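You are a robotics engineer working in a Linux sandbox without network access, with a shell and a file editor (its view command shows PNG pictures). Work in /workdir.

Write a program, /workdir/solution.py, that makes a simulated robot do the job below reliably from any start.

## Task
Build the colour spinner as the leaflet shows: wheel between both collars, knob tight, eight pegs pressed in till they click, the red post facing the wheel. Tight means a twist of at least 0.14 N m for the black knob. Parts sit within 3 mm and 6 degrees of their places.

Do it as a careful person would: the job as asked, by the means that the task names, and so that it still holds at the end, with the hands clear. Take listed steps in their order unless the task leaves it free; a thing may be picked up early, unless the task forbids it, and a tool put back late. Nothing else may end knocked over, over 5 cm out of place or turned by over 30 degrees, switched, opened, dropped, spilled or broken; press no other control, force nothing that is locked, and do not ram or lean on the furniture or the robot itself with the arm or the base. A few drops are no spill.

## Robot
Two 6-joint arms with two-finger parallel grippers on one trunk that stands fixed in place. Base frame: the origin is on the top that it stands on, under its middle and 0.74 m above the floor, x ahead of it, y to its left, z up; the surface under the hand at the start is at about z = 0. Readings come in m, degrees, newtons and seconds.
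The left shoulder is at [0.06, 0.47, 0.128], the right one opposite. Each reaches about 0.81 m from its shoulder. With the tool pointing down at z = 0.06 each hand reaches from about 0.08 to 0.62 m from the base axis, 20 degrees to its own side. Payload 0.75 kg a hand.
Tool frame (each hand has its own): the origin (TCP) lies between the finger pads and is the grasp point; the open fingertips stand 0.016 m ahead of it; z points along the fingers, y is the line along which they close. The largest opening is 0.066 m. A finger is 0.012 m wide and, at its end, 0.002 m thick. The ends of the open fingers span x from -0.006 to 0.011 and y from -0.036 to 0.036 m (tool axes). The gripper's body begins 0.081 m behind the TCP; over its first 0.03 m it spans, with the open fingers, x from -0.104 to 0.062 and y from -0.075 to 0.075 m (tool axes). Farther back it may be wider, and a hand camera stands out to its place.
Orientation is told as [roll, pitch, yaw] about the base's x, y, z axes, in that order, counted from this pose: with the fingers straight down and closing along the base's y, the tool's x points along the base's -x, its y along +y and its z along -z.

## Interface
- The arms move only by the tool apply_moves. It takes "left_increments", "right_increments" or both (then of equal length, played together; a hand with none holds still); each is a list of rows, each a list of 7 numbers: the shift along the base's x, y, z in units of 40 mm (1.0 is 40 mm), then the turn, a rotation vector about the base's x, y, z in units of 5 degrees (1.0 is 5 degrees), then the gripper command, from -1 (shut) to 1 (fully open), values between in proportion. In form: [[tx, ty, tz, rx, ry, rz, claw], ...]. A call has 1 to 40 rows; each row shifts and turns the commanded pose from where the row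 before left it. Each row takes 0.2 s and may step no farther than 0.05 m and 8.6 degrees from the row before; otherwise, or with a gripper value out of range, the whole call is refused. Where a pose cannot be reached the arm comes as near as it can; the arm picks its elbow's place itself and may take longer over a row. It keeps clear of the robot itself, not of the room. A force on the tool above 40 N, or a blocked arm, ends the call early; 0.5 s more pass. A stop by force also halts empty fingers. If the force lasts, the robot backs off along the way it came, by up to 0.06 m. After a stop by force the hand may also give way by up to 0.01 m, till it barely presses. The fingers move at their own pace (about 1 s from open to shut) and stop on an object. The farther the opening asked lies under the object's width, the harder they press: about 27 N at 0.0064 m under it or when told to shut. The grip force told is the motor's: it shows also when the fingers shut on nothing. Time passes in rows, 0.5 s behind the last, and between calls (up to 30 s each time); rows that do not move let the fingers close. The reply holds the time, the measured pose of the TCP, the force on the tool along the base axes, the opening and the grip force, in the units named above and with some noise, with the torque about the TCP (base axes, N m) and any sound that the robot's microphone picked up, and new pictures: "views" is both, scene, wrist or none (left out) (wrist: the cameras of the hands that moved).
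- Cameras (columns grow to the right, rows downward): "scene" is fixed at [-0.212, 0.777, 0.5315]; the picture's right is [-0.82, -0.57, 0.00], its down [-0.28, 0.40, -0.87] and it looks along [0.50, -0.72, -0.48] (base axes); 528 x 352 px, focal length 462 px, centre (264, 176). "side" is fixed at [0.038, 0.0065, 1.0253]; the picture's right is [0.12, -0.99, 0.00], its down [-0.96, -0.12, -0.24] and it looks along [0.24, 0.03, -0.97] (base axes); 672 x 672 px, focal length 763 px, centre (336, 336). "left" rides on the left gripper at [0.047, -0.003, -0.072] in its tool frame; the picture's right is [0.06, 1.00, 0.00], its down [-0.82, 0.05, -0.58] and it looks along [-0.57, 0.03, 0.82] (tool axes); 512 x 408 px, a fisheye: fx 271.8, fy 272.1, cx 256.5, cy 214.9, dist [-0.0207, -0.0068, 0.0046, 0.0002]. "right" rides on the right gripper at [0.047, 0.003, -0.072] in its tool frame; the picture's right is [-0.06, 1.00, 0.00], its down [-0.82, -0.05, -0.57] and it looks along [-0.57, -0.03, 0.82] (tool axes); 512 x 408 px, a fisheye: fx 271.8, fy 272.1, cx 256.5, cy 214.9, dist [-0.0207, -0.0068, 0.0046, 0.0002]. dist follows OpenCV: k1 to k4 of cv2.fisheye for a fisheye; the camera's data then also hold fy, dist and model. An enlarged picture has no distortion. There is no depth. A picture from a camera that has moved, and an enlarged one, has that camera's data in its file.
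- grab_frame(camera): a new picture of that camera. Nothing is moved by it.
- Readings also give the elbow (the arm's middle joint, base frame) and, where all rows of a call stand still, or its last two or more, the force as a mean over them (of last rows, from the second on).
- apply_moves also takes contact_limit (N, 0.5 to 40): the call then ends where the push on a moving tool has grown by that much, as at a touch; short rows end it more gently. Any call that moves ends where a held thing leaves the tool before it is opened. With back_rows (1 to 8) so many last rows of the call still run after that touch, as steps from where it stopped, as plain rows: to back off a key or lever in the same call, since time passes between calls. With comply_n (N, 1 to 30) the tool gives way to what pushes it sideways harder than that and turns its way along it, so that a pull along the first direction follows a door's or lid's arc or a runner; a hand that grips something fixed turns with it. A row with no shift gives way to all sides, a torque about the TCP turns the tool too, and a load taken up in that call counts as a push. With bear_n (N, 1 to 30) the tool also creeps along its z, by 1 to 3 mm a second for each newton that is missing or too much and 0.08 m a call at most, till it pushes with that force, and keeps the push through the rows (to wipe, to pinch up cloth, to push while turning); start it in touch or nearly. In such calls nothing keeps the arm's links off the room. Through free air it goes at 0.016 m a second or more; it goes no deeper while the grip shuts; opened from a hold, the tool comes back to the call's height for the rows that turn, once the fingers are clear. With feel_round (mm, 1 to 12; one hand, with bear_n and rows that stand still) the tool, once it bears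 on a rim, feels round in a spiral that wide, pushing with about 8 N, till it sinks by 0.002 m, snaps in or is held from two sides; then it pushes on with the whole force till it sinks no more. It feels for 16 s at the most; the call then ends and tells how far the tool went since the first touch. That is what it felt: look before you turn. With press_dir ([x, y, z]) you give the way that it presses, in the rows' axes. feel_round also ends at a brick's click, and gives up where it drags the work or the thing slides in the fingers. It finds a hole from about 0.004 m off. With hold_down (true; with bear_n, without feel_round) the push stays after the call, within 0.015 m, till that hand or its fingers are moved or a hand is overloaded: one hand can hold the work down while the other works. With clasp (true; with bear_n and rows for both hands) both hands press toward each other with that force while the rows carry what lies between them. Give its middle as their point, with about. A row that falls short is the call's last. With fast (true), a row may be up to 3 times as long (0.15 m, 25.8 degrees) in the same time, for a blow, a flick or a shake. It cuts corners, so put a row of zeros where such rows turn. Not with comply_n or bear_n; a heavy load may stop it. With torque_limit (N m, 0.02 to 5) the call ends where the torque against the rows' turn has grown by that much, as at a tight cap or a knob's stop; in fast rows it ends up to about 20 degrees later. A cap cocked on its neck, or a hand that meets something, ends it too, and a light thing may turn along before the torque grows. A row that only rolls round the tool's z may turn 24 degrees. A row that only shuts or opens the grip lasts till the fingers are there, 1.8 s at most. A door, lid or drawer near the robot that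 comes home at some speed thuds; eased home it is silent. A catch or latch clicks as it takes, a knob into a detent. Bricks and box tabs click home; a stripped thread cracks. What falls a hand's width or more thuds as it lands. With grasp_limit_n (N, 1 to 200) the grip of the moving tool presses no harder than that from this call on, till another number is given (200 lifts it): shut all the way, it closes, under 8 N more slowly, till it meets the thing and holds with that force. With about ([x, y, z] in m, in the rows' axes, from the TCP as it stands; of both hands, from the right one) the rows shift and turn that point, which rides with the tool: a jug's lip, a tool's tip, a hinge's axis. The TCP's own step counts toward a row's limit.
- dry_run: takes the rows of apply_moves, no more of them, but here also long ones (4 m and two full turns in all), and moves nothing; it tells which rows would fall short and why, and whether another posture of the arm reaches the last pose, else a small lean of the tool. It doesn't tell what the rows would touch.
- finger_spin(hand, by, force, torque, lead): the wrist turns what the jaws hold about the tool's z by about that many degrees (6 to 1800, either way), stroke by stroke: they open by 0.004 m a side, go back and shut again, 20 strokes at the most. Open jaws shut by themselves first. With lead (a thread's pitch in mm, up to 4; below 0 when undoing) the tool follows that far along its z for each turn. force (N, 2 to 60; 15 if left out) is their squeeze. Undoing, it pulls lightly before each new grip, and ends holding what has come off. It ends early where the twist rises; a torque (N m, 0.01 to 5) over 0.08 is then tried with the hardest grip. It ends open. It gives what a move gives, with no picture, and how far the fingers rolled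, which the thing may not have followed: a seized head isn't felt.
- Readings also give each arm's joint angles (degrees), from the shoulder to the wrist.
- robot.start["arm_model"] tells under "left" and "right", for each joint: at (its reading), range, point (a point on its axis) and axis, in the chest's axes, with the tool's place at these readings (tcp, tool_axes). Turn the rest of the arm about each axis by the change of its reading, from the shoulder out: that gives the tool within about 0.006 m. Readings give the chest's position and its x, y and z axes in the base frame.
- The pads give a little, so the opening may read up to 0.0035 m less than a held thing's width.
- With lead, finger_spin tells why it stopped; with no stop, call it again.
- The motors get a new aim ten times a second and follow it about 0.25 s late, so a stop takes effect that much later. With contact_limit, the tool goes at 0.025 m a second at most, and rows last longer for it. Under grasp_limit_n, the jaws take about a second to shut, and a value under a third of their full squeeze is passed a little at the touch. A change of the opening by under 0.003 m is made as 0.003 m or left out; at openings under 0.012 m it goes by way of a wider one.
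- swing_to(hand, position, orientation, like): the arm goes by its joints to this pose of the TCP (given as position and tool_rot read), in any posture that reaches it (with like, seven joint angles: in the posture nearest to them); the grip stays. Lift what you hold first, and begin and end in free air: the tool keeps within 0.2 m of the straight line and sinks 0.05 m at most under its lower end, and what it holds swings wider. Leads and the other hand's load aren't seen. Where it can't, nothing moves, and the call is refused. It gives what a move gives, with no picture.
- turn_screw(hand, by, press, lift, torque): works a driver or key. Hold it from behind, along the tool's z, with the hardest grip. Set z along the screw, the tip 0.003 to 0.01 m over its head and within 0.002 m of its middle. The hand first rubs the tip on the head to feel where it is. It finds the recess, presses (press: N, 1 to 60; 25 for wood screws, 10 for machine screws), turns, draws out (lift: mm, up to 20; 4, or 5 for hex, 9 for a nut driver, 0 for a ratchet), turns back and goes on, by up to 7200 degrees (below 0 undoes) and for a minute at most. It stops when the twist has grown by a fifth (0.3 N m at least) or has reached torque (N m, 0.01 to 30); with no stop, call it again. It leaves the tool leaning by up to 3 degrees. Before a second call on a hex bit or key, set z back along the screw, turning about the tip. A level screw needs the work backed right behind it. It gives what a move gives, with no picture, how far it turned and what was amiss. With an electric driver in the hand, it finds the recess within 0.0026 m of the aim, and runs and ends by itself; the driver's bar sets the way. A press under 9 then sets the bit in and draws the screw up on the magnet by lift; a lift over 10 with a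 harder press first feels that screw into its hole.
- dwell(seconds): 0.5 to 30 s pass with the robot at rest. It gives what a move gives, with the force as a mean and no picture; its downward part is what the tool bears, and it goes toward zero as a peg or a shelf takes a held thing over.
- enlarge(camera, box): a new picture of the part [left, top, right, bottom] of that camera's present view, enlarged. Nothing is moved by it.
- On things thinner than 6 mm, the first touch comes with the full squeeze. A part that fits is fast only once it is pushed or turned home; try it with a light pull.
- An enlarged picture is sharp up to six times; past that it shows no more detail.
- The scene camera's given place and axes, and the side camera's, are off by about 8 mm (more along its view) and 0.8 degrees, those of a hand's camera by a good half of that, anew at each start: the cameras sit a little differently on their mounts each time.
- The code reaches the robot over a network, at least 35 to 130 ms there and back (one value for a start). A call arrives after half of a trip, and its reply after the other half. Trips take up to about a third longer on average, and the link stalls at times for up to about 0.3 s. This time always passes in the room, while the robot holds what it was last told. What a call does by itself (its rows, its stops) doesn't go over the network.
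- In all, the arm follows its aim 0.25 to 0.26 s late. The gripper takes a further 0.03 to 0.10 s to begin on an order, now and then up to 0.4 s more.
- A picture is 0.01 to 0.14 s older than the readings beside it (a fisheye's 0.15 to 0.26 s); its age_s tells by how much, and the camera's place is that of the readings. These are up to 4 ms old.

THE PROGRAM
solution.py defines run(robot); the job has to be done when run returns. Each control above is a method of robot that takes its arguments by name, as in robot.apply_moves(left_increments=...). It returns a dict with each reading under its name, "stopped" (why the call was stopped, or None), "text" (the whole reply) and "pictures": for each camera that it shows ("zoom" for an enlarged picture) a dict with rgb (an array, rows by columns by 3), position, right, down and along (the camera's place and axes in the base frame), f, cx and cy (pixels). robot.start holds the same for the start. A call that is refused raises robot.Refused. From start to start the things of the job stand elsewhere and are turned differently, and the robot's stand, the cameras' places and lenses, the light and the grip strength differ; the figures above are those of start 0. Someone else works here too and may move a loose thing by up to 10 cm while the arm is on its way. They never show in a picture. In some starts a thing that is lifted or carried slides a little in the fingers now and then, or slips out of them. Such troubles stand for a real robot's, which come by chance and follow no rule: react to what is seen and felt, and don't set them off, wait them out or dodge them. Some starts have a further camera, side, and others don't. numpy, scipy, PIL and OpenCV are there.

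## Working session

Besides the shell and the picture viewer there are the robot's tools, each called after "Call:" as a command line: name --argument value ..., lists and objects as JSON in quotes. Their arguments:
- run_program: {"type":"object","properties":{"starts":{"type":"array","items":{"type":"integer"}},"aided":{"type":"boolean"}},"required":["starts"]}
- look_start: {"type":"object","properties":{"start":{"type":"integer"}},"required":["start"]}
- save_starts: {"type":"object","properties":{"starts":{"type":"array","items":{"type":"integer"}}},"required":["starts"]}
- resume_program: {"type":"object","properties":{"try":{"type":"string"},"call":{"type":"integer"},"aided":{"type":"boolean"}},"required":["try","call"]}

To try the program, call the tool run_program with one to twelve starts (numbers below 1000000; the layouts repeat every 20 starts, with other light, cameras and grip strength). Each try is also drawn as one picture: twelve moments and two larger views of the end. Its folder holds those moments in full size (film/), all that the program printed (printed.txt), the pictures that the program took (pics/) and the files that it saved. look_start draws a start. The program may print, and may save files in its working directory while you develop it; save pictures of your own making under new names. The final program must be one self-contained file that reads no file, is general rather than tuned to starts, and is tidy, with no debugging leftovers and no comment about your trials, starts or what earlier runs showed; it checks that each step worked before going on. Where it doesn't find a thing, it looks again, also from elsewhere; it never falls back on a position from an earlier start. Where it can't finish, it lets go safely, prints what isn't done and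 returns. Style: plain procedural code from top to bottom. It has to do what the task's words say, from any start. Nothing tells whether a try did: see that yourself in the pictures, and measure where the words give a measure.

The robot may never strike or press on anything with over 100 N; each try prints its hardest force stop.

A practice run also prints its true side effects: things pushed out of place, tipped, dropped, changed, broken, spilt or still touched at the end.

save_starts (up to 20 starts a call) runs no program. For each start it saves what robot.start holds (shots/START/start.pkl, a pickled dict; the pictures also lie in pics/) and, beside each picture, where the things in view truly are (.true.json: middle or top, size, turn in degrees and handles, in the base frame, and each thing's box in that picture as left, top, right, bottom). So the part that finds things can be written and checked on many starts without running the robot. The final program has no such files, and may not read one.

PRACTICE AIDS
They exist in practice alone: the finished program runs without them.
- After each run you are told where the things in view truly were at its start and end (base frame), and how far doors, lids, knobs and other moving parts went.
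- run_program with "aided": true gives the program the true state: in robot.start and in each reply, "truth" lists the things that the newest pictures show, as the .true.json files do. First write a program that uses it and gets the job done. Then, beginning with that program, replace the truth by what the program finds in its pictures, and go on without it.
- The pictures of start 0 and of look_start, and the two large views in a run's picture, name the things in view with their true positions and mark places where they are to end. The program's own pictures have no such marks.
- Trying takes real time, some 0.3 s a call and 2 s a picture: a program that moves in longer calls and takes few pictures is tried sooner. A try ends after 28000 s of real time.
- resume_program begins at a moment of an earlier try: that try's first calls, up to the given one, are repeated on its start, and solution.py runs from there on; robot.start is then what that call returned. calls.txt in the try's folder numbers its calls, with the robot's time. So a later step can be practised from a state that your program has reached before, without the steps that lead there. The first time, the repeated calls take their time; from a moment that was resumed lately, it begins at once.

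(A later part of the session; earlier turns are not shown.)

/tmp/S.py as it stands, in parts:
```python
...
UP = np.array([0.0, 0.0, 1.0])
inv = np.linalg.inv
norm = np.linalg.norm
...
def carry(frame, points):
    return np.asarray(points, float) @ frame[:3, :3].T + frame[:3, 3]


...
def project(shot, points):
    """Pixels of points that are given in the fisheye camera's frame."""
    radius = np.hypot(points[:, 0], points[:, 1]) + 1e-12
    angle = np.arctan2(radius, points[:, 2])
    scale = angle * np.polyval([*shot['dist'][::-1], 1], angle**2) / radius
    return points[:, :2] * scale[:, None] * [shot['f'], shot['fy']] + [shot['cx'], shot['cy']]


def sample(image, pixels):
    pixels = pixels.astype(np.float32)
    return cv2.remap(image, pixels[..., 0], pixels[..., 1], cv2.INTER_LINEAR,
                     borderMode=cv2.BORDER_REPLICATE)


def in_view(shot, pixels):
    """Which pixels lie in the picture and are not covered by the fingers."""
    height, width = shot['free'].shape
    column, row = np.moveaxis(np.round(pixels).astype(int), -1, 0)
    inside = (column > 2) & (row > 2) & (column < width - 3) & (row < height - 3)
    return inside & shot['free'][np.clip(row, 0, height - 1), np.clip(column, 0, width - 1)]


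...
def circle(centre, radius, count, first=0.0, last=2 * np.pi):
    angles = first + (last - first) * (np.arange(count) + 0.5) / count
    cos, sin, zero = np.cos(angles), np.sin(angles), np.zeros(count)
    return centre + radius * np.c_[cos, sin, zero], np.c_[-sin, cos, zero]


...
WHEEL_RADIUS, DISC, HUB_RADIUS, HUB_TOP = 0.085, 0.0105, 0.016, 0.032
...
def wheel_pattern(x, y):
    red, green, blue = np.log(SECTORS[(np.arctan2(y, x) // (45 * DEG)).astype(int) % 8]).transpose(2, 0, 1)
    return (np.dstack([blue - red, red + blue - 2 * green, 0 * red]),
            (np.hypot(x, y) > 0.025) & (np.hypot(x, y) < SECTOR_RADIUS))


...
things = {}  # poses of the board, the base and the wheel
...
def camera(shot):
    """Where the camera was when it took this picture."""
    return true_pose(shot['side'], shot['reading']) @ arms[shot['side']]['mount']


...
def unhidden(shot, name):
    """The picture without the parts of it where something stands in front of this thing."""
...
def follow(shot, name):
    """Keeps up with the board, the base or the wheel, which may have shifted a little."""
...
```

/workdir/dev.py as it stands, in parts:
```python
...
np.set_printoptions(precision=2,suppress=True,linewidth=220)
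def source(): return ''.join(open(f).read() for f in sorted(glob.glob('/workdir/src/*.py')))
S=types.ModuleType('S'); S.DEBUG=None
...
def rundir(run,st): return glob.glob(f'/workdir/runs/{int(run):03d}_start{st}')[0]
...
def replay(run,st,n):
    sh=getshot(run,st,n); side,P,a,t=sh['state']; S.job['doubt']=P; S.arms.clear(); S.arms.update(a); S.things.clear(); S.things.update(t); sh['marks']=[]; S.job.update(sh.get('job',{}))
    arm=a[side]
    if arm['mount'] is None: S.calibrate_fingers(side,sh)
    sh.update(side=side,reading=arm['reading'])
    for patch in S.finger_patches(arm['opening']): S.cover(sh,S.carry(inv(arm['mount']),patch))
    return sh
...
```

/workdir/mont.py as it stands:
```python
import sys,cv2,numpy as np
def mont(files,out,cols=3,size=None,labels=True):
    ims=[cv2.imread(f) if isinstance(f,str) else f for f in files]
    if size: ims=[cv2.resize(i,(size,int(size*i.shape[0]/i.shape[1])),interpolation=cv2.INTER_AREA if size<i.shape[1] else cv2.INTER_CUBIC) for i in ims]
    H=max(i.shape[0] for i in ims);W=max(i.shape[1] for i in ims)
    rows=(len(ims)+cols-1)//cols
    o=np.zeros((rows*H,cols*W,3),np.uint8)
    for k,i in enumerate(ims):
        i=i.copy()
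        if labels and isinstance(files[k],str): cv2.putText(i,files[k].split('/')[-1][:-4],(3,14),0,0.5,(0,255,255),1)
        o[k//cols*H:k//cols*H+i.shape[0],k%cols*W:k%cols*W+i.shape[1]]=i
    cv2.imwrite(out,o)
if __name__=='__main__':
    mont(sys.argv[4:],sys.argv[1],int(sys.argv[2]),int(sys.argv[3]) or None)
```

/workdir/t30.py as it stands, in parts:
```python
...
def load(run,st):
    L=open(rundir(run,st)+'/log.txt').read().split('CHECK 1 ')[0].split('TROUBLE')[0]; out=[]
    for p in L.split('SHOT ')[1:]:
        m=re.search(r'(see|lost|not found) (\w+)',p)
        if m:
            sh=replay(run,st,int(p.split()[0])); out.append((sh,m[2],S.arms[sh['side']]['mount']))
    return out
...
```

```bash
cd /workdir && python3 - <<'E'
import re,glob,numpy as np
for d in sorted(glob.glob('runs/023_start*')):
    L=open(d+'/log.txt').read().split('\n')
    for i,l in enumerate(L):
        m=re.match(r'   held (\w+) (\S+) \[(.*?)\] \[(.*?)\]',l)
        if m:
            t,r=np.array(m[3].split(),float),np.array(m[4].split(),float)
            if (np.linalg.norm(t)>1.8 or abs(r[:2]).max()>2.8 or float(m[2])<0.7) and 'SNAP' not in L[i-2]: print(d[9:],i,l[:95])
E
python3 - <<'E'
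import sys; sys.path.insert(0,'/workdir')
from dev import *
S.LOG=lambda *a:0
import re
for st in (1,3,5,8,10):
    L=open(rundir(23,st)+'/log.txt').read(); out=[]
    for p in L.split('SHOT ')[1:]:
        if 'sectors' in p:
            sh=replay(23,st,int(p.split()[0])); S.follow(sh,'wheel'); sh=S.unhidden(sh,'wheel')
            middles = circle(DISC * UP, 0.048, 8)[0]
            pixels = project(sh, carry(inv(camera(sh)) @ S.things['wheel'], middles)); v=in_view(sh,pixels)
            t, c = sample(sh['tints'], pixels[None])[0, :, :2], wheel_pattern(*middles.T[:2, None])[0][0, :, :2]
            r=np.array([np.corrcoef((t[v]-t[v].mean(0)).ravel(),(np.roll(c,k,0)[v]-np.roll(c,k,0)[v].mean(0)).ravel())[0,1] for k in range(8)])
            out.append('%d:%.2f/%.2f'%(v.sum(),r[0],r[1:].max()))
    print(st,*out[:14])
E
```

```text
start1 425    held peg 0.61 [ 1.   0.3 -0.6] [-0.  -2.4  0. ] in tool [ 3.8  0.  21.1] world [215.6  64.8 
start1 584    held peg 0.62 [ 0.5  0.2 -0.1] [ 0.1 -1.1 -0. ] in tool [ 3.6  0.  20.8] world [213.   64.7 
start1 658    held peg 0.68 [ 0.8 -0.1 -0.4] [ 0.1 -0.2 -0. ] in tool [ 4.5 -0.2 21.7] world [209.5  65.6 
start10 102    held wheel 0.56 [ 0.5 -0.2  0.1] [-0.5 -0.4  1.1] in tool [ 1.3  0.1 29.7] world [306.3 305.
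start10 533    held peg 0.68 [-0.1 -0.1 -0.1] [ 0.   0.7 -0. ] in tool [ 5.2 -0.3 19.7] world [282.6  -1.1 
start11 103    held wheel 0.81 [ 1.4 -0.8 -0.9] [ 0.1  0.5 -0. ] in tool [-0.8 -1.  29.8] world [307.4 131.
start11 449    held peg 0.97 [-0.9  0.   0.8] [ 0.   2.9 -0. ] in tool [ 5.3 -0.  20.1] world [284.8  67.1 
start11 473    held peg 0.48 [0.1 0.  0.5] [-0.1 -0.3  0. ] in tool [ 5.2 -0.  20.3] world [291.6  68.1  46
start11 484    held peg 0.90 [-1.1 -0.1  0.7] [-0.  3.  0.] in tool [ 6.  -0.1 19.2] world [243.8  93.8 113
start11 507    held peg 0.35 [0.1 0.1 0. ] [-0.1  0.1  0. ] in tool [ 6.  -0.2 19.1] world [244.1  97.8  46
start11 539    held peg 0.50 [ 0.1 -0.1 -0. ] [-0.   0.2 -0. ] in tool [ 5.3 -0.1 19.5] world [342.3  77.5 
start11 723    held peg 0.43 [0.  0.1 0.1] [0.  0.3 0. ] in tool [ 5.3 -0.2 20.2] world [244.1  97.5  45.8]
start14 135    held wheel 0.79 [ 1.3 -1.3 -0.6] [ 0.2  0.1 -0. ] in tool [-0.8  0.3 31.5] world [272.3  33.
start14 451    held peg 0.41 [-0.6 -0.1  0. ] [0.1 1.5 0. ] in tool [ 7.4 -0.1 17.3] world [260.9 -17.8  47
start14 489    held peg 0.41 [-0.7  0.2  0.2] [-0.1  0.4  0. ] in tool [ 7.6 -0.1 17.7] world [215.4   7.  
start14 525    held peg 0.30 [ 0.6 -0.2 -0.7] [-0.1 -0.1  0. ] in tool [ 7.7 -0.1 17.9] world [312.3  -5.3 
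start14 682    held peg 0.41 [-0.5  0.2 -0.7] [ 0.1  0.7 -0. ] in tool [ 8.2 -0.1 17.8] world [330.8  16.1 
start17 718    held peg 0.47 [ 0.4 -0.  -0.1] [ 0.1 -0.5 -0. ] in tool [ 5.2 -0.3 21.1] world [252.9  60.9 
start17 750    held peg 0.57 [ 0.2 -0.2  0.3] [ 0.  -0.7 -0. ] in tool [ 3.9 -0.3 22.3] world [218.6  97.9 
start2 435    held peg 0.45 [-0.4  0.   0.3] [ 0.   0.6 -0. ] in tool [ 5.1  0.1 20.3] world [295.3  76.8 
start2 469    held peg 0.55 [ 0.5  0.  -0.1] [ 0.1 -0.3  0. ] in tool [ 4.8  0.2 20.5] world [350.   70.3 
start2 623    held peg 0.61 [ 0.2  0.  -0.1] [0.1 0.4 0. ] in tool [ 3.  -0.1 19.4] world [314.7  66.8  44
start2 805    held peg 0.67 [-0.4  0.   0.2] [0.1 0.9 0. ] in tool [ 4.1  0.4 18.5] world [320.   65.3  46
start2 966    held peg 0.43 [ 0.3  0.1 -0.1] [ 0.1  0.2 -0. ] in tool [ 5.  -0.2 20.2] world [313.9  66.1 
start2 977    held peg 0.93 [ 1.2 -0.1 -0.2] [ 0.  -3.2 -0. ] in tool [ 4.  -0.3 20.8] world [295.2  88.3 
start2 1158    held peg 0.47 [-0.3  0.1  0.3] [ 0.1  0.7 -0. ] in tool [ 5.7  0.1 20.5] world [268.5  91.  
start2 1364    held peg 0.19 [-0.3 -0.   0.2] [ 0. -0. -0.] in tool [ 7.2  0.  19.1] world [254.8 136.9  47
start3 471    held peg 0.61 [ 0.2  0.  -0.2] [-0.   0.3  0. ] in tool [ 3.8 -0.1 20. ] world [248.9 100.8 
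start3 678    held peg 0.60 [ 0.   0.1 -0. ] [ 0.1  0.1 -0. ] in tool [ 4.5 -0.  19.3] world [270.5  82.5 
start3 837    held peg 0.54 [-0.2  0.   0.1] [ 0.   0.1 -0. ] in tool [ 6.5 -0.1 20.1] world [271.4  82.9 
start4 98    held wheel 0.57 [ 0.6 -0.1  0.3] [-0.2 -0.8 -0.4] in tool [ 1.6  0.  29.5] world [301.9 395.
start4 434    held peg 0.60 [ 0.7  0.  -0.2] [-0.2 -2.1 -0. ] in tool [ 4.2 -0.1 19.6] world [248.4  63.5 
start4 504    held peg 0.58 [0.8 0.1 0.2] [ 0.1 -1.4 -0. ] in tool [ 4.4 -0.  21.7] world [197.8  79.6  45
start4 583    held peg 0.62 [ 1.1  0.  -0.4] [-0.  -2.6  0. ] in tool [ 4.9 -0.1 19.1] world [221.8  66.1 
start4 685    held peg 0.62 [-0.2  0.1  0.1] [0.  0.7 0. ] in tool [ 6.9 -0.1 19.9] world [217.7  66.4  47
start4 771    held peg 0.52 [-0.1  0.1 -0. ] [0.  0.5 0. ] in tool [ 5.1  0.2 19.4] world [213.7  68.6  46
start4 835    held peg 0.88 [ 2.  -0.  -0.4] [-0.2 -2.4 -0. ] in tool [ 1.7 -0.3 19.2] world [216.3  68.2 
start4 977    held peg 0.48 [ 0.6  0.2 -0.3] [-0.1 -1.8 -0. ] in tool [ 4.7 -0.1 21.3] world [217.1  66.4 
start4 1011    held peg 0.67 [ 0.1 -0.1 -0.1] [-0.1  0.   0. ] in tool [ 5.4 -0.1 22.3] world [177.9 101.6 
start4 1214    held peg 0.68 [-0.1  0.   0.1] [-0.   0.2 -0. ] in tool [ 5.  -0.1 23.1] world [176.  109.6 
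start4 1230    held peg 0.50 [ 0.1 -0.1  0. ] [ 0.1 -0.7 -0. ] in tool [ 5.  -0.1 23.1] world [176.6 107.8 
start5 524    held peg 0.65 [ 1.  -0.1 -0.3] [-0.  -2.5 -0. ] in tool [ 3.4 -0.2 19.3] world [261.1  49.1 
start5 681    held peg 0.59 [ 0.9 -0.1 -0.3] [-0. -2.  0.] in tool [ 4.4 -0.1 20.2] world [262.6  49.3  44
start7 117    held wheel 0.34 [1.1 1.4 0.7] [-1.4 -3.3  3.5] in tool [ 0.   0.1 30.3] world [259.  140.5 1
start7 137    held wheel 0.33 [1.2 2.1 0.9] [-1.3 -2.8  3.5] in tool [ 0.   0.1 30.3] world [260.9 143.3 1
start7 157    held wheel 0.33 [1.2 0.8 1. ] [-1.  -2.7  3.8] in tool [ 0.   0.1 30.3] world [260.5 142.9 1
start7 177    held wheel 0.28 [-1.3 -0.1 -0.2] [ 0.7 -1.5  0.4] in tool [ 0.   0.1 30.3] world [261.1 143.
start7 197    held wheel 0.32 [0.8 1.2 1.1] [-1.2 -2.8  3.6] in tool [ 0.   0.1 30.3] world [260.9 143.3 1
start8 434    held peg 0.59 [ 0.9  0.  -0.2] [ 0.  -2.5 -0. ] in tool [ 2.2  0.  19.1] world [295.8  65.  
start8 605    held peg 0.56 [ 0.5  0.1 -0.1] [ 0.  -1.3  0. ] in tool [ 3.3  0.1 19.5] world [310.   59.  
start8 679    held peg 0.52 [ 0.4  0.1 -0.1] [-0.1 -0.7 -0. ] in tool [ 4.2  0.1 20.4] world [295.8  64.6 
start8 760    held peg 0.50 [ 0.6 -0.1 -0.2] [-0.  -0.8 -0. ] in tool [ 4.6  0.1 20.3] world [296.6  63.4 
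start8 864    held peg 0.58 [ 1.   0.1 -0.5] [ 0.  -2.6  0. ] in tool [ 3.6  0.1 21.1] world [265.  100.5 
start8 1032    held peg 0.62 [ 0.2  0.1 -0.2] [ 0.  -0.4 -0. ] in tool [ 5.8  0.2 20. ] world [266.1 103.3 
start8 1038    held peg 0.60 [ 0.  -0.2 -0. ] [-0.2  0.3 -0. ] in tool [ 5.8 -0.  20. ] world [265.2 104.2 
start8 1142    held peg 0.52 [ 0.4 -0.1 -0.1] [ 0.  -0.8 -0. ] in tool [ 5.2 -0.1 20.4] world [263.3 106.2 
start8 1241    held peg 0.75 [ 1.1  0.  -0.2] [ 0.1 -3.1 -0. ] in tool [ 3.6  0.  21.1] world [298.5  63.1 
start8 1356    held peg 0.62 [ 1.1  0.1 -0.3] [ 0.2 -2.8 -0. ] in tool [ 4.5  0.2 21.1] world [299.7  63.  
1 8:0.98/0.10 7:0.98/0.03 7:0.86/0.23 7:0.87/0.24 7:0.87/0.25 7:0.98/0.02 7:0.89/0.30 8:0.98/0.13 7:0.85/0.13 7:0.83/0.07 7:0.80/0.09 7:0.79/0.08 7:0.80/0.13 7:0.82/0.10
3 7:0.97/0.12 6:0.98/0.06 7:0.98/0.32 7:0.98/0.33 6:0.98/0.06 6:0.83/0.22 6:0.98/0.05 7:0.98/0.29 7:0.99/0.31 7:0.99/0.32 7:0.98/0.04 7:0.98/0.05 7:0.98/0.04 6:0.99/0.00
5 7:0.97/0.10 6:0.98/0.05 6:0.98/0.32 6:0.98/0.32 6:0.97/0.05 6:0.83/0.23 6:0.98/0.05 6:0.98/0.32 6:0.99/0.29 7:0.98/0.05 7:0.98/0.06 7:0.99/0.04 7:0.99/0.03 7:0.99/0.33Traceback (most recent call last):
  File "<stdin>", line 9, in <module>
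  File "/workdir/dev.py", line 25, in replay
    sh=getshot(run,st,n); side,P,a,t=sh['state']; S.job['doubt']=P; S.arms.clear(); S.arms.update(a); S.things.clear(); S.things.update(t); sh['marks']=[]; S.job.update(sh.get('job',{}))
  File "/workdir/dev.py", line 23, in getshot
    d=pickle.load(open(f'{rundir(run,st)}/shot{n:03d}.pkl','rb')); d['rgb']=cv2.imdecode(d['png'],1)[:,:,::-1].copy(); return S.prepared(d)
                  ~~~~^^^^^^^^^^^^^^^^^^^^^^^^^^^^^^^^^^^^^^^^^^
FileNotFoundError: [Errno 2] No such file or directory: '/workdir/runs/023_start8/shot191.pkl'
```

```bash
cd /workdir && wc -l src/*.py && cat build.sh && cat src/a_geometry.py src/b_edges.py
```

```text
   89 src/a_geometry.py
  158 src/b_edges.py
  141 src/c_shapes.py
  164 src/d_motion.py
  124 src/e_seeing.py
  108 src/f_parts.py
  364 src/g_hands.py
  313 src/h_steps.py
 1461 total
#!/bin/bash
# build.sh extra.py [state.pkl]: development build with logging
cd /workdir; cat src/a_*.py devhead.py src/[b-z]_*.py $1 > solution.py
if [ -n "$2" ]; then echo "STATE = '$(base64 -w0 $2)'" >> solution.py; else echo "STATE = None" >> solution.py; fi
python3 -m py_compile solution.py
"""Builds the colour spinner: collar, wheel, collar, knob, eight pegs, red post.

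Lengths are in metres and angles in radians; a pose is a 4 x 4 matrix.
"""
import cv2
import numpy as np
from scipy.spatial.transform import Rotation

DEG = np.pi / 180
UP = np.array([0.0, 0.0, 1.0])
inv = np.linalg.inv
norm = np.linalg.norm


# ---------------------------------------------------------------- poses

def pose(shift=(0, 0, 0), turn=(0, 0, 0)):
    """The pose with this position and this rotation vector."""
    result = np.eye(4)
    result[:3, :3] = cv2.Rodrigues(np.array(turn, float))[0]
    result[:3, 3] = shift
    return result


def flat(x, y, z=0.0, yaw=0.0):
    """The pose of something that stands upright."""
    return pose((x, y, z), (0, 0, yaw))


def twist(six):
    return pose(six[:3], six[3:])


def untwist(frame):
    return np.r_[frame[:3, 3], Rotation.from_matrix(frame[:3, :3]).as_rotvec()]


def carry(frame, points):
    return np.asarray(points, float) @ frame[:3, :3].T + frame[:3, 3]


def heading(vector):
    return np.arctan2(vector[1], vector[0])


def wrap(angle, period=2 * np.pi):
    return (angle + period / 2) % period - period / 2


def unit(vectors):
    return vectors / (norm(vectors, axis=-1, keepdims=True) + 1e-12)


# ---------------------------------------------------------------- the arms' geometry

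SHOULDER = {'left': np.array([0.06, 0.47, 0.128]), 'right': np.array([0.06, -0.47, 0.128])}
UPPER_ARM, ELBOW_OFFSET, FOREARM, HAND = 0.3, 0.05955, 0.3, 0.1997
FLANGE = pose((HAND, 0, 0), (0, 90 * DEG, 0))
FINGERS_DOWN = pose(turn=(0, np.pi, 0))


def forward(side, q):
    """The tool's pose at these joint angles."""
    return (pose(SHOULDER[side], (0, 0, q[0])) @ pose(turn=(0, q[1], 0))
            @ pose((ELBOW_OFFSET, 0, UPPER_ARM), (0, q[2] - 90 * DEG, 0))
            @ pose((FOREARM, 0, 0), (q[3], 0, 0)) @ pose(turn=(0, q[4], 0))
            @ pose(turn=(q[5], 0, 0)) @ FLANGE)


def wrist_offset(side, tool):
    return tool[:3, 3] - HAND * tool[:3, 2] - SHOULDER[side]


def joints(side, tool):
    """The joint angles, elbow up, that bring the tool to this pose."""
    wrist = wrist_offset(side, tool)
    upper, span = np.hypot(UPPER_ARM, ELBOW_OFFSET), norm(wrist)
    crook = np.arctan2(ELBOW_OFFSET, UPPER_ARM)
    lift = np.arccos(np.clip((upper**2 + span**2 - FOREARM**2) / (2 * upper * span), -1, 1))
    bend = np.arccos(np.clip((span**2 - upper**2 - FOREARM**2) / (2 * upper * FOREARM), -1, 1))
    q = [heading(wrist), np.arccos(wrist[2] / span) - lift - crook, bend + crook]
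    rest = inv(flat(0, 0, 0, q[0]) @ pose(turn=(0, q[1] + q[2] - 90 * DEG, 0))) @ tool @ inv(FLANGE)
    return np.r_[q, np.arctan2(rest[1, 0], -rest[2, 0]), np.arccos(np.clip(rest[0, 0], -1, 1)),
                 np.arctan2(rest[0, 1], rest[0, 2])]


def tool_reading(reply, side):
    turn = Rotation.from_euler('xyz', reply[side + '_tool_rot'], degrees=True).as_rotvec()
    return pose(reply[side + '_position'], turn) @ FINGERS_DOWN


# ---------------------------------------------------------------- pictures and edges

def prepared(picture):
    """A picture with its camera's told pose and the colour layers that the searches use."""
    shot = dict(picture)
    shot['told'] = np.eye(4)
    shot['told'][:3, :3] = Rotation.from_matrix(
        np.array([picture['right'], picture['down'], picture['along']]).T).as_matrix()
    shot['told'][:3, 3] = picture['position']
    rgb = picture['rgb'].astype(np.float32)
    shot['plain'] = rgb * np.float32(100 / np.percentile(rgb[:200, 100:400], 75))
    red, green, blue = np.log(cv2.GaussianBlur(shot['plain'], (0, 0), 1) + 6).transpose(2, 0, 1)
    shot['tints'] = np.dstack([blue - red, red + blue - 2 * green, green])
    rows, columns = np.indices(red.shape)
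    shot['free'] = np.hypot(columns - shot['cx'], rows - shot['cy']) < 284
    return shot


def project(shot, points):
    """Pixels of points that are given in the fisheye camera's frame."""
    radius = np.hypot(points[:, 0], points[:, 1]) + 1e-12
    angle = np.arctan2(radius, points[:, 2])
    scale = angle * np.polyval([*shot['dist'][::-1], 1], angle**2) / radius
    return points[:, :2] * scale[:, None] * [shot['f'], shot['fy']] + [shot['cx'], shot['cy']]


def sample(image, pixels):
    pixels = pixels.astype(np.float32)
    return cv2.remap(image, pixels[..., 0], pixels[..., 1], cv2.INTER_LINEAR,
                     borderMode=cv2.BORDER_REPLICATE)


def in_view(shot, pixels):
    """Which pixels lie in the picture and are not covered by the fingers."""
    height, width = shot['free'].shape
    column, row = np.moveaxis(np.round(pixels).astype(int), -1, 0)
    inside = (column > 2) & (row > 2) & (column < width - 3) & (row < height - 3)
    return inside & shot['free'][np.clip(row, 0, height - 1), np.clip(column, 0, width - 1)]


def find_edges(shot, pixels, normals, reach, tint):
    """How far along each normal the nearest strong edge lies, and its strength.

    Wide searches go by the step in the tints; where `tint` is given, only by steps of that kind.
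    """
    wide = reach > 3
    pitch = max(0.5, reach / 8)
    steps = np.arange(-reach / pitch - 4, reach / pitch + 4.1) * pitch
    along = normals[:, ::-1] * [-1, 1]
    profiles = sum(sample(shot['tints' if wide else 'plain'],
                          (pixels + k * 2 * pitch * along)[:, None] + steps[:, None] * normals[:, None])
                   for k in (-1, 0, 1)) / 3
    rise = (profiles[:, :-4] + profiles[:, 1:-3] - profiles[:, 3:-1] - profiles[:, 4:]) / 2
    if not wide:
        strength = norm(rise, axis=2)
    elif tint is None:
        strength = norm(rise * [100, 100, 60], axis=2)
    else:
        strength = np.clip(rise @ tint, 0, None) * 100
    steps, index = steps[2:-2], np.arange(len(pixels))
    best = np.argmax(strength * np.exp(-0.5 * (steps / reach)**2), axis=1)
    for _ in range(3):
        best = np.clip(best, 1, len(steps) - 2)
        best += np.argmax([strength[index, best + k] for k in (-1, 0, 1)], axis=0) - 1
    peaked = (best > 0) & (best < len(steps) - 1)
    best = np.clip(best, 1, len(steps) - 2)
    before, peak, after = (strength[index, best + k] for k in (-1, 0, 1))
    fraction = 0.5 * (before - after) / np.minimum(before - 2 * peak + after, -1e-6)
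    return steps[best] + pitch * np.clip(fraction, -1, 1), peak * peaked


def fit_outline(shot, outline, seen, doubt, reaches, tint=None, start=None):
    """Moves a thing's outline onto the picture's edges.

    `seen` is the thing's expected pose in the camera's frame and `doubt` the covariance of that
    pose, as a twist in the thing's own frame. Returns the twist that fits, its covariance, the
    share of the outline in view that lies on an edge, and how many points do.
    """
    shift = np.zeros(6) if start is None else np.array(start, float)
    prior = inv(doubt)
    for reach in reaches:
        frame = seen @ twist(shift)
        points, tangents = outline(inv(frame)[:3, 3])
        pixels = project(shot, carry(frame, points))
        normals = unit(project(shot, carry(frame, points + 1e-4 * tangents)) - pixels)[:, ::-1] * [-1, 1]
        offsets, strength = find_edges(shot, pixels, normals, reach, tint)
        visible = in_view(shot, pixels) & in_view(shot, pixels + offsets[:, None] * normals)
        trust = visible * np.clip((strength - 4) / 12, 0, 1)
        slopes = np.stack([((project(shot, carry(seen @ twist(shift + step), points)) - pixels)
                            * normals).sum(1) / 1e-5 for step in 1e-5 * np.eye(6)], axis=1)
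        change = np.zeros(6)
        for width in np.array([4, 2, 1.4, 1, 1]) * max(0.35, reach / 6):
            weights = trust / (1 + ((offsets - slopes @ change) / width)**2) / (3 * width)**2
            information = prior + slopes.T @ (weights[:, None] * slopes)
            change = np.linalg.solve(information, slopes.T @ (weights * offsets) - prior @ shift)
        shift += change
    hits = (trust > 0.25) & (abs(offsets - slopes @ change) < 0.9)
    DEBUG and DEBUG(shot, seen @ twist(shift), points, visible, hits)  #DEV
    return shift, inv(information), hits.sum() / max(visible.sum(), 1), hits.sum()


def line(start, end, count):
    start, end = np.array(start, float), np.array(end, float)
    shares = (np.arange(count) + 0.5) / count
    return start + shares[:, None] * (end - start), np.tile(unit(end - start), (count, 1))


def circle(centre, radius, count, first=0.0, last=2 * np.pi):
    angles = first + (last - first) * (np.arange(count) + 0.5) / count
    cos, sin, zero = np.cos(angles), np.sin(angles), np.zeros(count)
    return centre + radius * np.c_[cos, sin, zero], np.c_[-sin, cos, zero]


def rectangle(centre, length, width, count):
    corners = centre + np.array([[1, 1, 0], [-1, 1, 0], [-1, -1, 0], [1, -1, 0]]) * [length, width, 0] / 2
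    return joined([line(corners[k - 1], corners[k], count) for k in range(4)])


def joined(outlines):
    return tuple(np.vstack(column) for column in zip(*outlines))


def lathe(*profile, sides=36):
    """Points on a round body, from pairs of height and radius."""
    return np.vstack([circle((0, 0, height), radius, sides)[0] for height, radius in profile])


def block(length, width, bottom, top):
    return np.array([[x * length / 2, y * width / 2, z] for x in (-1, 1) for y in (-1, 1) for z in (bottom, top)])


def silhouette(body, eye, count):
    """The outline of a convex body as seen from the eye, anticlockwise."""
    rays = body - eye
    ahead = unit(rays.mean(0))
    across = unit(np.cross(ahead, [0.3, 0.5, 0.1]))
    plane = rays @ np.c_[np.cross(ahead, across), across] / (rays @ ahead)[:, None]
    first = cv2.convexHull(np.float32(plane * 1000), returnPoints=False)[:, 0]
    second = np.roll(first, -1)
    lengths = norm(plane[second] - plane[first], axis=1)
    marks = (np.arange(count) + 0.5) / count * lengths.sum()
    k = np.searchsorted(np.cumsum(lengths), marks)
    edges = body[second[k]] - body[first[k]]
    return body[second[k]] - ((np.cumsum(lengths)[k] - marks) / lengths[k])[:, None] * edges, unit(edges)


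def silhouettes(bodies, eye, count):
    """The outline of several convex bodies together."""
    outlines, kept = [silhouette(body, eye, count) for body in bodies], []
    for points, tangents in outlines:
        outside = np.ones(count, bool)
        for rim, way in outlines:
            if rim is not points:
                outside &= ((points - eye) @ unit(np.cross(rim - eye, way)).T).max(1) > 0.0003
        kept.append((points[outside], tangents[outside]))
    return joined(kept)
```

```bash
cd /workdir && cat src/c_shapes.py src/d_motion.py
```

```text
# ---------------------------------------------------------------- shapes
# Each thing's frame lies in the middle of the face that it stands on, with z up.

BOARD_SIZE, BOARD_TOP = (0.22, 0.17), 0.014
PEG_PLACES = [np.array([x, y, BOARD_TOP]) for x in (0.0675, 0.0225, -0.0225, -0.0675) for y in (-0.058, -0.010)]
POST_PLACE = np.array([-0.087, 0.050, BOARD_TOP])

BASE_SIZE, BASE_TOP = (0.23, 0.19), 0.024
SPINDLE = np.array([-0.015, 0, 0])
SOCKET = np.array([0.093, 0, BASE_TOP])
STUD_TIP = 0.091

WHEEL_RADIUS, DISC, HUB_RADIUS, HUB_TOP = 0.085, 0.0105, 0.016, 0.032
HOLE_RING, HOLE_RADIUS, SECTOR_RADIUS = 0.0693, 0.00345, 0.063
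SECTORS = np.array([(40, 80, 190), (215, 210, 205), (45, 135, 65), (215, 115, 40),
                    (115, 55, 160), (45, 45, 45), (175, 35, 35), (215, 180, 35)], float)
TRAY_FLOOR = 0.006

PEG_BODY = lathe((0, 0.0065), (0.0175, 0.0065), (0.0188, 0.0056), (0.0196, 0.0035), (0.02, 0.0005))
STUD = lathe((0.079, 0.005), (0.080, 0.005), (0.090, 0.0027), (0.091, 0.0017)) + SPINDLE

# A finger's edges at no opening: along the inner face, across the tip, along the back.
FINGER = np.array([[-22.9, 6.2, -45], [-0.6, 0, 16], [7.4, 0, 16], [9.2, 1.86, 16], [14.3, 13.4, -10]]) / 1000


def finger_outline(opening):
    edges = []
    for sign in (-1, 1):
        root, low, high, corner, back = (FINGER + [0, opening / 2, 0]) * [1, sign, 1]
        for start, end, count, trim in ((root, low, 24, 0.05), (low, high, 8, 0.2), (corner, back, 16, 0.08)):
            points, tangents = line(start + trim * (end - start), end - trim * (end - start), count)
            edges.append((points, -sign * tangents))
    return joined(edges)


def finger_patches(opening):
    """Polygons in the tool's frame that cover the two fingers as the hand's camera sees them."""
    corners = np.array([[-31, 8, -68], *(FINGER * 1000), [20, 13, -20], [27, 32, -25], [20, 70, -68]]) / 1000
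    rim = joined([line(corners[k - 1], corners[k], 12) for k in range(len(corners))])[0]
    return [(rim + [0, opening / 2, 0]) * [1, sign, 1] for sign in (-1, 1)]


def board_outline(eye):
    return silhouette(block(*BOARD_SIZE, 0, BOARD_TOP), eye, 140)


def pegs_outline(eye):
    return joined([board_outline(eye)] + [silhouette(PEG_BODY + place, eye, 16) for place in PEG_PLACES])


def base_outline(eye):
    return rectangle(BASE_TOP * UP, *BASE_SIZE, 40)


def base_details(eye):
    return joined([base_outline(eye), rectangle(SOCKET, 0.0155, 0.0155, 5), silhouette(STUD, eye, 24)])


def hole(number):
    return np.array([HOLE_RING * np.cos(number * 45 * DEG), HOLE_RING * np.sin(number * 45 * DEG), DISC])


def spokes(aside):
    """The straight borders of the coloured sectors, each shifted sideways by these lengths."""
    return [line(*carry(flat(0, 0, DISC, k * 45 * DEG), [(0.024, shift, 0), (0.061, shift, 0)]), 5)
            for k in range(8) for shift in aside]


WHEEL_ARCS = [circle(DISC * UP, SECTOR_RADIUS, 10, (45 * k + 4) * DEG, (45 * k + 41) * DEG) for k in range(8)]
WHEEL_OUTLINE = joined(WHEEL_ARCS + spokes([0]) + [circle(DISC * UP, WHEEL_RADIUS, 50)])
WHEEL_DETAILS = joined(WHEEL_ARCS + [circle(hole(k), HOLE_RADIUS, 16) for k in range(8)])
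WHEEL_DISC = lathe((0, WHEEL_RADIUS), (DISC, WHEEL_RADIUS), sides=72)


def wheel_outline(eye):
    return WHEEL_OUTLINE


def wheel_details(eye):
    return joined([WHEEL_DETAILS, silhouette(WHEEL_DISC, eye, 80)])


def slab_pattern(size, tint):
    """What a rectangle that stands out by this tint looks like from above."""
    def pattern(x, y):
        depth = np.minimum(size[0] / 2 - abs(x), size[1] / 2 - abs(y))
        return (np.clip(depth / 0.006, -1, 1) * (abs(depth) < 0.018))[..., None] * tint, abs(depth) < 0.018
    return pattern


def wheel_pattern(x, y):
    red, green, blue = np.log(SECTORS[(np.arctan2(y, x) // (45 * DEG)).astype(int) % 8]).transpose(2, 0, 1)
    return (np.dstack([blue - red, red + blue - 2 * green, 0 * red]),
            (np.hypot(x, y) > 0.025) & (np.hypot(x, y) < SECTOR_RADIUS))


TEAL, WALNUT = np.array([1.0, 0, 0]), np.array([0, 2.0, 0])
BIG = {
    'board': dict(pattern=slab_pattern(BOARD_SIZE, TEAL), face=BOARD_TOP, tint=TEAL,
                  outline=board_outline, details=pegs_outline),
    'base': dict(pattern=slab_pattern(BASE_SIZE, WALNUT), face=BASE_TOP, tint=WALNUT,
                 outline=base_outline, details=base_details),
    'wheel': dict(pattern=wheel_pattern, face=DISC, tint=None,
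                  outline=wheel_outline, details=wheel_details),
}


def top_view(shot, height, centre, half, pitch):
    """Where the points of a level square fall in the picture, and the points themselves."""
    ticks = np.arange(-round(half / pitch), round(half / pitch) + 1) * pitch
    points = np.stack([*np.meshgrid(centre[0] + ticks, centre[1] + ticks),
                       np.full((len(ticks),) * 2, height)], axis=-1)
    return project(shot, carry(inv(camera(shot)), points.reshape(-1, 3))).reshape(len(ticks), -1, 2), points


def search(shot, name, floor, centre, half):
    """The likeliest poses of the board, the base or the wheel near a point, best first."""
    pitch, size = 0.004, 0.172
    pixels, points = top_view(shot, floor + BIG[name]['face'], centre, half + size, pitch)
    valid = np.float32(in_view(shot, pixels))[..., None]
    view = sample(shot['tints'], pixels)
    if name != 'wheel':
        usual = np.median(view[valid[..., 0] > 0], axis=0)
        view = np.clip(view, usual - [0.2, 0.2, 1], usual + [0.8, 0.3, 1]).astype(np.float32)
    filled = cv2.GaussianBlur(view * valid, (0, 0), 4) / (cv2.GaussianBlur(valid, (0, 0), 4)[..., None] + 1e-9)
    view = np.where(valid > 0, view, filled)
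    margin = round(size / pitch)
    x, y = np.meshgrid(*[np.arange(-margin, margin + 1) * pitch] * 2)
    yaws, scores = np.arange(0, 360, 6) * DEG, []
    for yaw in yaws:
        values, area = BIG[name]['pattern'](x * np.cos(yaw) + y * np.sin(yaw), y * np.cos(yaw) - x * np.sin(yaw))
        template = np.float32((values - values[area].mean(0)) * area[..., None])
        scores.append(cv2.matchTemplate(view, template, cv2.TM_CCORR))
    scores, found = np.array(scores), []
    for _ in range(4):
        k, row, column = np.unravel_index(np.argmax(scores), scores.shape)
        found.append(flat(*points[row + margin, column + margin, :2], floor, yaws[k]))
        scores[abs(wrap(yaws - yaws[k])) < 20 * DEG, max(row - 6, 0):row + 7, max(column - 6, 0):column + 7] = -np.inf
    return found


# ---------------------------------------------------------------- what the program knows

FULL_OPENING = 0.066
STIFFNESS = np.array([43, 260, 330, 15, 70, 15])  # of the joints, in N m per radian
BLOCKS = {'left': np.arange(0, 12), 'right': np.arange(12, 24),
          'board': np.arange(24, 30), 'base': np.arange(30, 36), 'wheel': np.arange(36, 42)}
ARM_DOUBT = np.r_[np.array([1, 0.5, 0.5, 2.2, 1.5, 2.5]) * DEG, [0.0006] * 3, [0.3 * DEG] * 3]

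job = {}     # the robot, and the covariance of the arms' errors and the things' poses
arms = {}    # for each arm its readings, its commanded pose and its calibration
things = {}  # poses of the board, the base and the wheel


class Trouble(Exception):
    """Something did not go as planned."""


def require(condition, otherwise):
    if not condition:
        raise Trouble(otherwise)


def begin(robot):
    job.update(robot=robot, doubt=np.diag(np.r_[ARM_DOUBT, ARM_DOUBT, np.zeros(18)]**2))
    things.clear()
    for side in SHOULDER:
        arms[side] = dict(command=tool_reading(robot.start, side), asked=FULL_OPENING, error=np.zeros(12),
                          bias=np.zeros(6), way=np.zeros(6), mount=None, held=None, aim_known=False)
    note(robot.start)


def note(reply):
    job['snapped'] = job.get('snapped') or 'snap' in reply['text'] or 'click' in reply['text']
    for side, arm in arms.items():
        arm.update(reading=tool_reading(reply, side), opening=reply[side + '_grip_width'],
                   squeeze=reply[side + '_grip_force'], angles=list(reply[side + '_joint angles']),
                   force=np.array(reply[side + '_contact_force']), moment=np.array(reply[side + '_moment']))
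    return reply


def true_pose(side, reading=None, error=None):
    """Where the tool truly is: the joints' readings are off by constant angles."""
    reading = arms[side]['reading'] if reading is None else reading
    error = arms[side]['error'] if error is None else error
    return forward(side, joints(side, reading) + error[:6]) @ twist(error[6:])


def wanted_joints(side, tool):
    """The readings of the joints when the tool is truly at this pose."""
    error = arms[side]['error']
    return joints(side, tool @ inv(twist(error[6:]))) - error[:6]


# ---------------------------------------------------------------- moving

def slack(q):
    """How far gravity pulls each joint off its aim, and how far friction holds it back."""
    elbow = ELBOW_OFFSET * np.cos(q[1]) + UPPER_ARM * np.sin(q[1])
    forearm = FOREARM * np.sin(q[1] + q[2])
    sag = np.array([0, 3.0 * elbow + 2.0 * forearm, 2.1 * forearm, 0, 0, 0])
    return sag * DEG, np.array([0.27, 0.42 + 1.4 * max(elbow, 0), 0.5, 0.17, 0.17, 0.3]) * DEG


def give(side, q, force):
    """How far the joints' aims have to lead for the fingertips to press down with this force."""
    heights = [carry(forward(side, q + step), PINCH)[2] for step in np.vstack([np.zeros(6), 1e-5 * np.eye(6)])]
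    return -force * (heights[1:] - heights[0]) / 1e-5 / STIFFNESS


def rows_to(side, goal):
    """Rows that take the commanded pose to a goal, in the whole steps that the robot counts in."""
    arm, rows = arms[side], []
    while not rows or count > 1:
        shift = goal[:3, 3] - arm['command'][:3, 3]
        turn = untwist(goal @ inv(arm['command']))[3:] / DEG
        count = int(max(norm(shift) / 0.048, norm(turn) / 8.3)) + 1
        shift, turn = np.round(shift / count, 4), np.round(turn / count, 2)
        place = arm['command'][:3, 3] + shift
        arm['command'] = pose(turn=turn * DEG) @ arm['command']
        arm['command'][:3, 3] = place
        rows.append([*(shift / 0.04).tolist(), *(turn / 5).tolist(), float(2 * arm['asked'] / FULL_OPENING - 1)])
    return rows


def keep_lead(side):
    """Takes the joints' present lead for granted, so that joints that need not move stay still."""
    arm = arms[side]
    q = joints(side, arm['reading'])
    sag, friction = slack(q)
    arm['bias'] = joints(side, arm['command']) - q + sag - arm['way'] * friction


def lose_aim(side):
    """After a stop or a call that steers by itself, the commanded pose is only roughly known."""
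    arms[side].update(command=arms[side]['reading'], aim_known=False)


def regain_aim(side):
    """Sets the commanded pose anew. The hand has to be in free air."""
    arm = arms[side]
    if not arm['aim_known']:
        aim = raised(arm['reading'], 0.01)
        angles = Rotation.from_matrix((aim @ FINGERS_DOWN)[:3, :3]).as_euler('xyz', degrees=True).round(1)
        note(job['robot'].swing_to(hand=side, position=aim[:3, 3].tolist(), orientation=angles.tolist(), like=arm['angles']))
        arm.update(command=aim, aim_known=True)


def move(side, *legs, opening=None, rest=0, push=None, **options):
    """Moves the tool through true poses, each given with the length of its steps.

    The aims lead the joints by their sag and friction. What is still missing at the end of a
    move through free air is remembered and made up for in the next ones.
    """
    arm = arms[side]
    arm['asked'] = arm['asked'] if opening is None else opening
    q, rows, free = joints(side, arm['reading']), [], push is None
    first = q
    for goal, step in legs:
        target = wanted_joints(side, goal)
        origin, start, end = q, forward(side, q)[:3, 3], forward(side, target)[:3, 3]
        count = int(max(norm(end - start), 0.25 * abs(target - q).max()) / step) + 1
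        for share in np.arange(1, count + 1) / count:
            between = forward(side, origin + share * (target - origin))
            between[:3, 3] = start + share * (end - start)
            before, q = q, joints(side, between)
            arm['way'] = np.where(abs(q - before) * count > 0.05 * DEG, np.sign(q - before), arm['way'])
            if push:
                arm['way'][1:3] = 1
            sag, friction = slack(q)
            rows += rows_to(side, forward(side, q - sag + arm['way'] * friction + arm['bias'] + give(side, q, push or 0)))
    rows += rows_to(side, arm['command']) * rest
    while rows:
        part, rows = rows[:40], rows[40:]
        wanted = {key: value for key, value in options.items() if key != 'views' or not rows}
        reply = note(job['robot'].apply_moves(**{side + '_increments': part}, **wanted))
        if reply['stopped']:
            LOG('STOP', reply['stopped'], SOUND(reply))  #DEV
            lose_aim(side)
            require(not free, f'the {side} arm was stopped')
            return reply
    if free and legs and arm['aim_known']:
        if norm((arm['reading'] - forward(side, q))[:3, 3]) > 0.025:
            LOG('SHORT', reply['text'])  #DEV
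            lose_aim(side)
            raise Trouble(f'the {side} arm fell short')
        if legs[-1][1] < FAST:
            arm['bias'] += 0.5 * np.clip(q - joints(side, arm['reading']), -DEG, DEG)
    LOG('  move', side[0], reply['clock'], true_pose(side)[:3, 3] * 1000, 'miss', (arm['reading'] - forward(side, q))[:3, 3] * 1000, (joints(side, arm['reading']) - q) / DEG, 'dq', (q - first) / DEG, 'F', arm['force'], 'M', arm['moment'] * 100, 'lead', (joints(side, arm['command']) - joints(side, arm['reading']) + slack(q)[0]) / DEG, 'w', arm['opening'], arm['squeeze'], SOUND(reply))  #DEV
    return reply


def grasp_pose(point, yaw, lean=0.0):
    """The tool's pose with its fingertips at a point, leaning so that they point along `yaw`."""
    return flat(*point, yaw) @ pose(turn=(0, -lean, 0)) @ FINGERS_DOWN @ pose(-PINCH)


def raised(frame, height):
    return flat(0, 0, height) @ frame


PINCH = np.array([0.004, 0, 0.016])
FAST, SLOW = 0.03, 0.004
```

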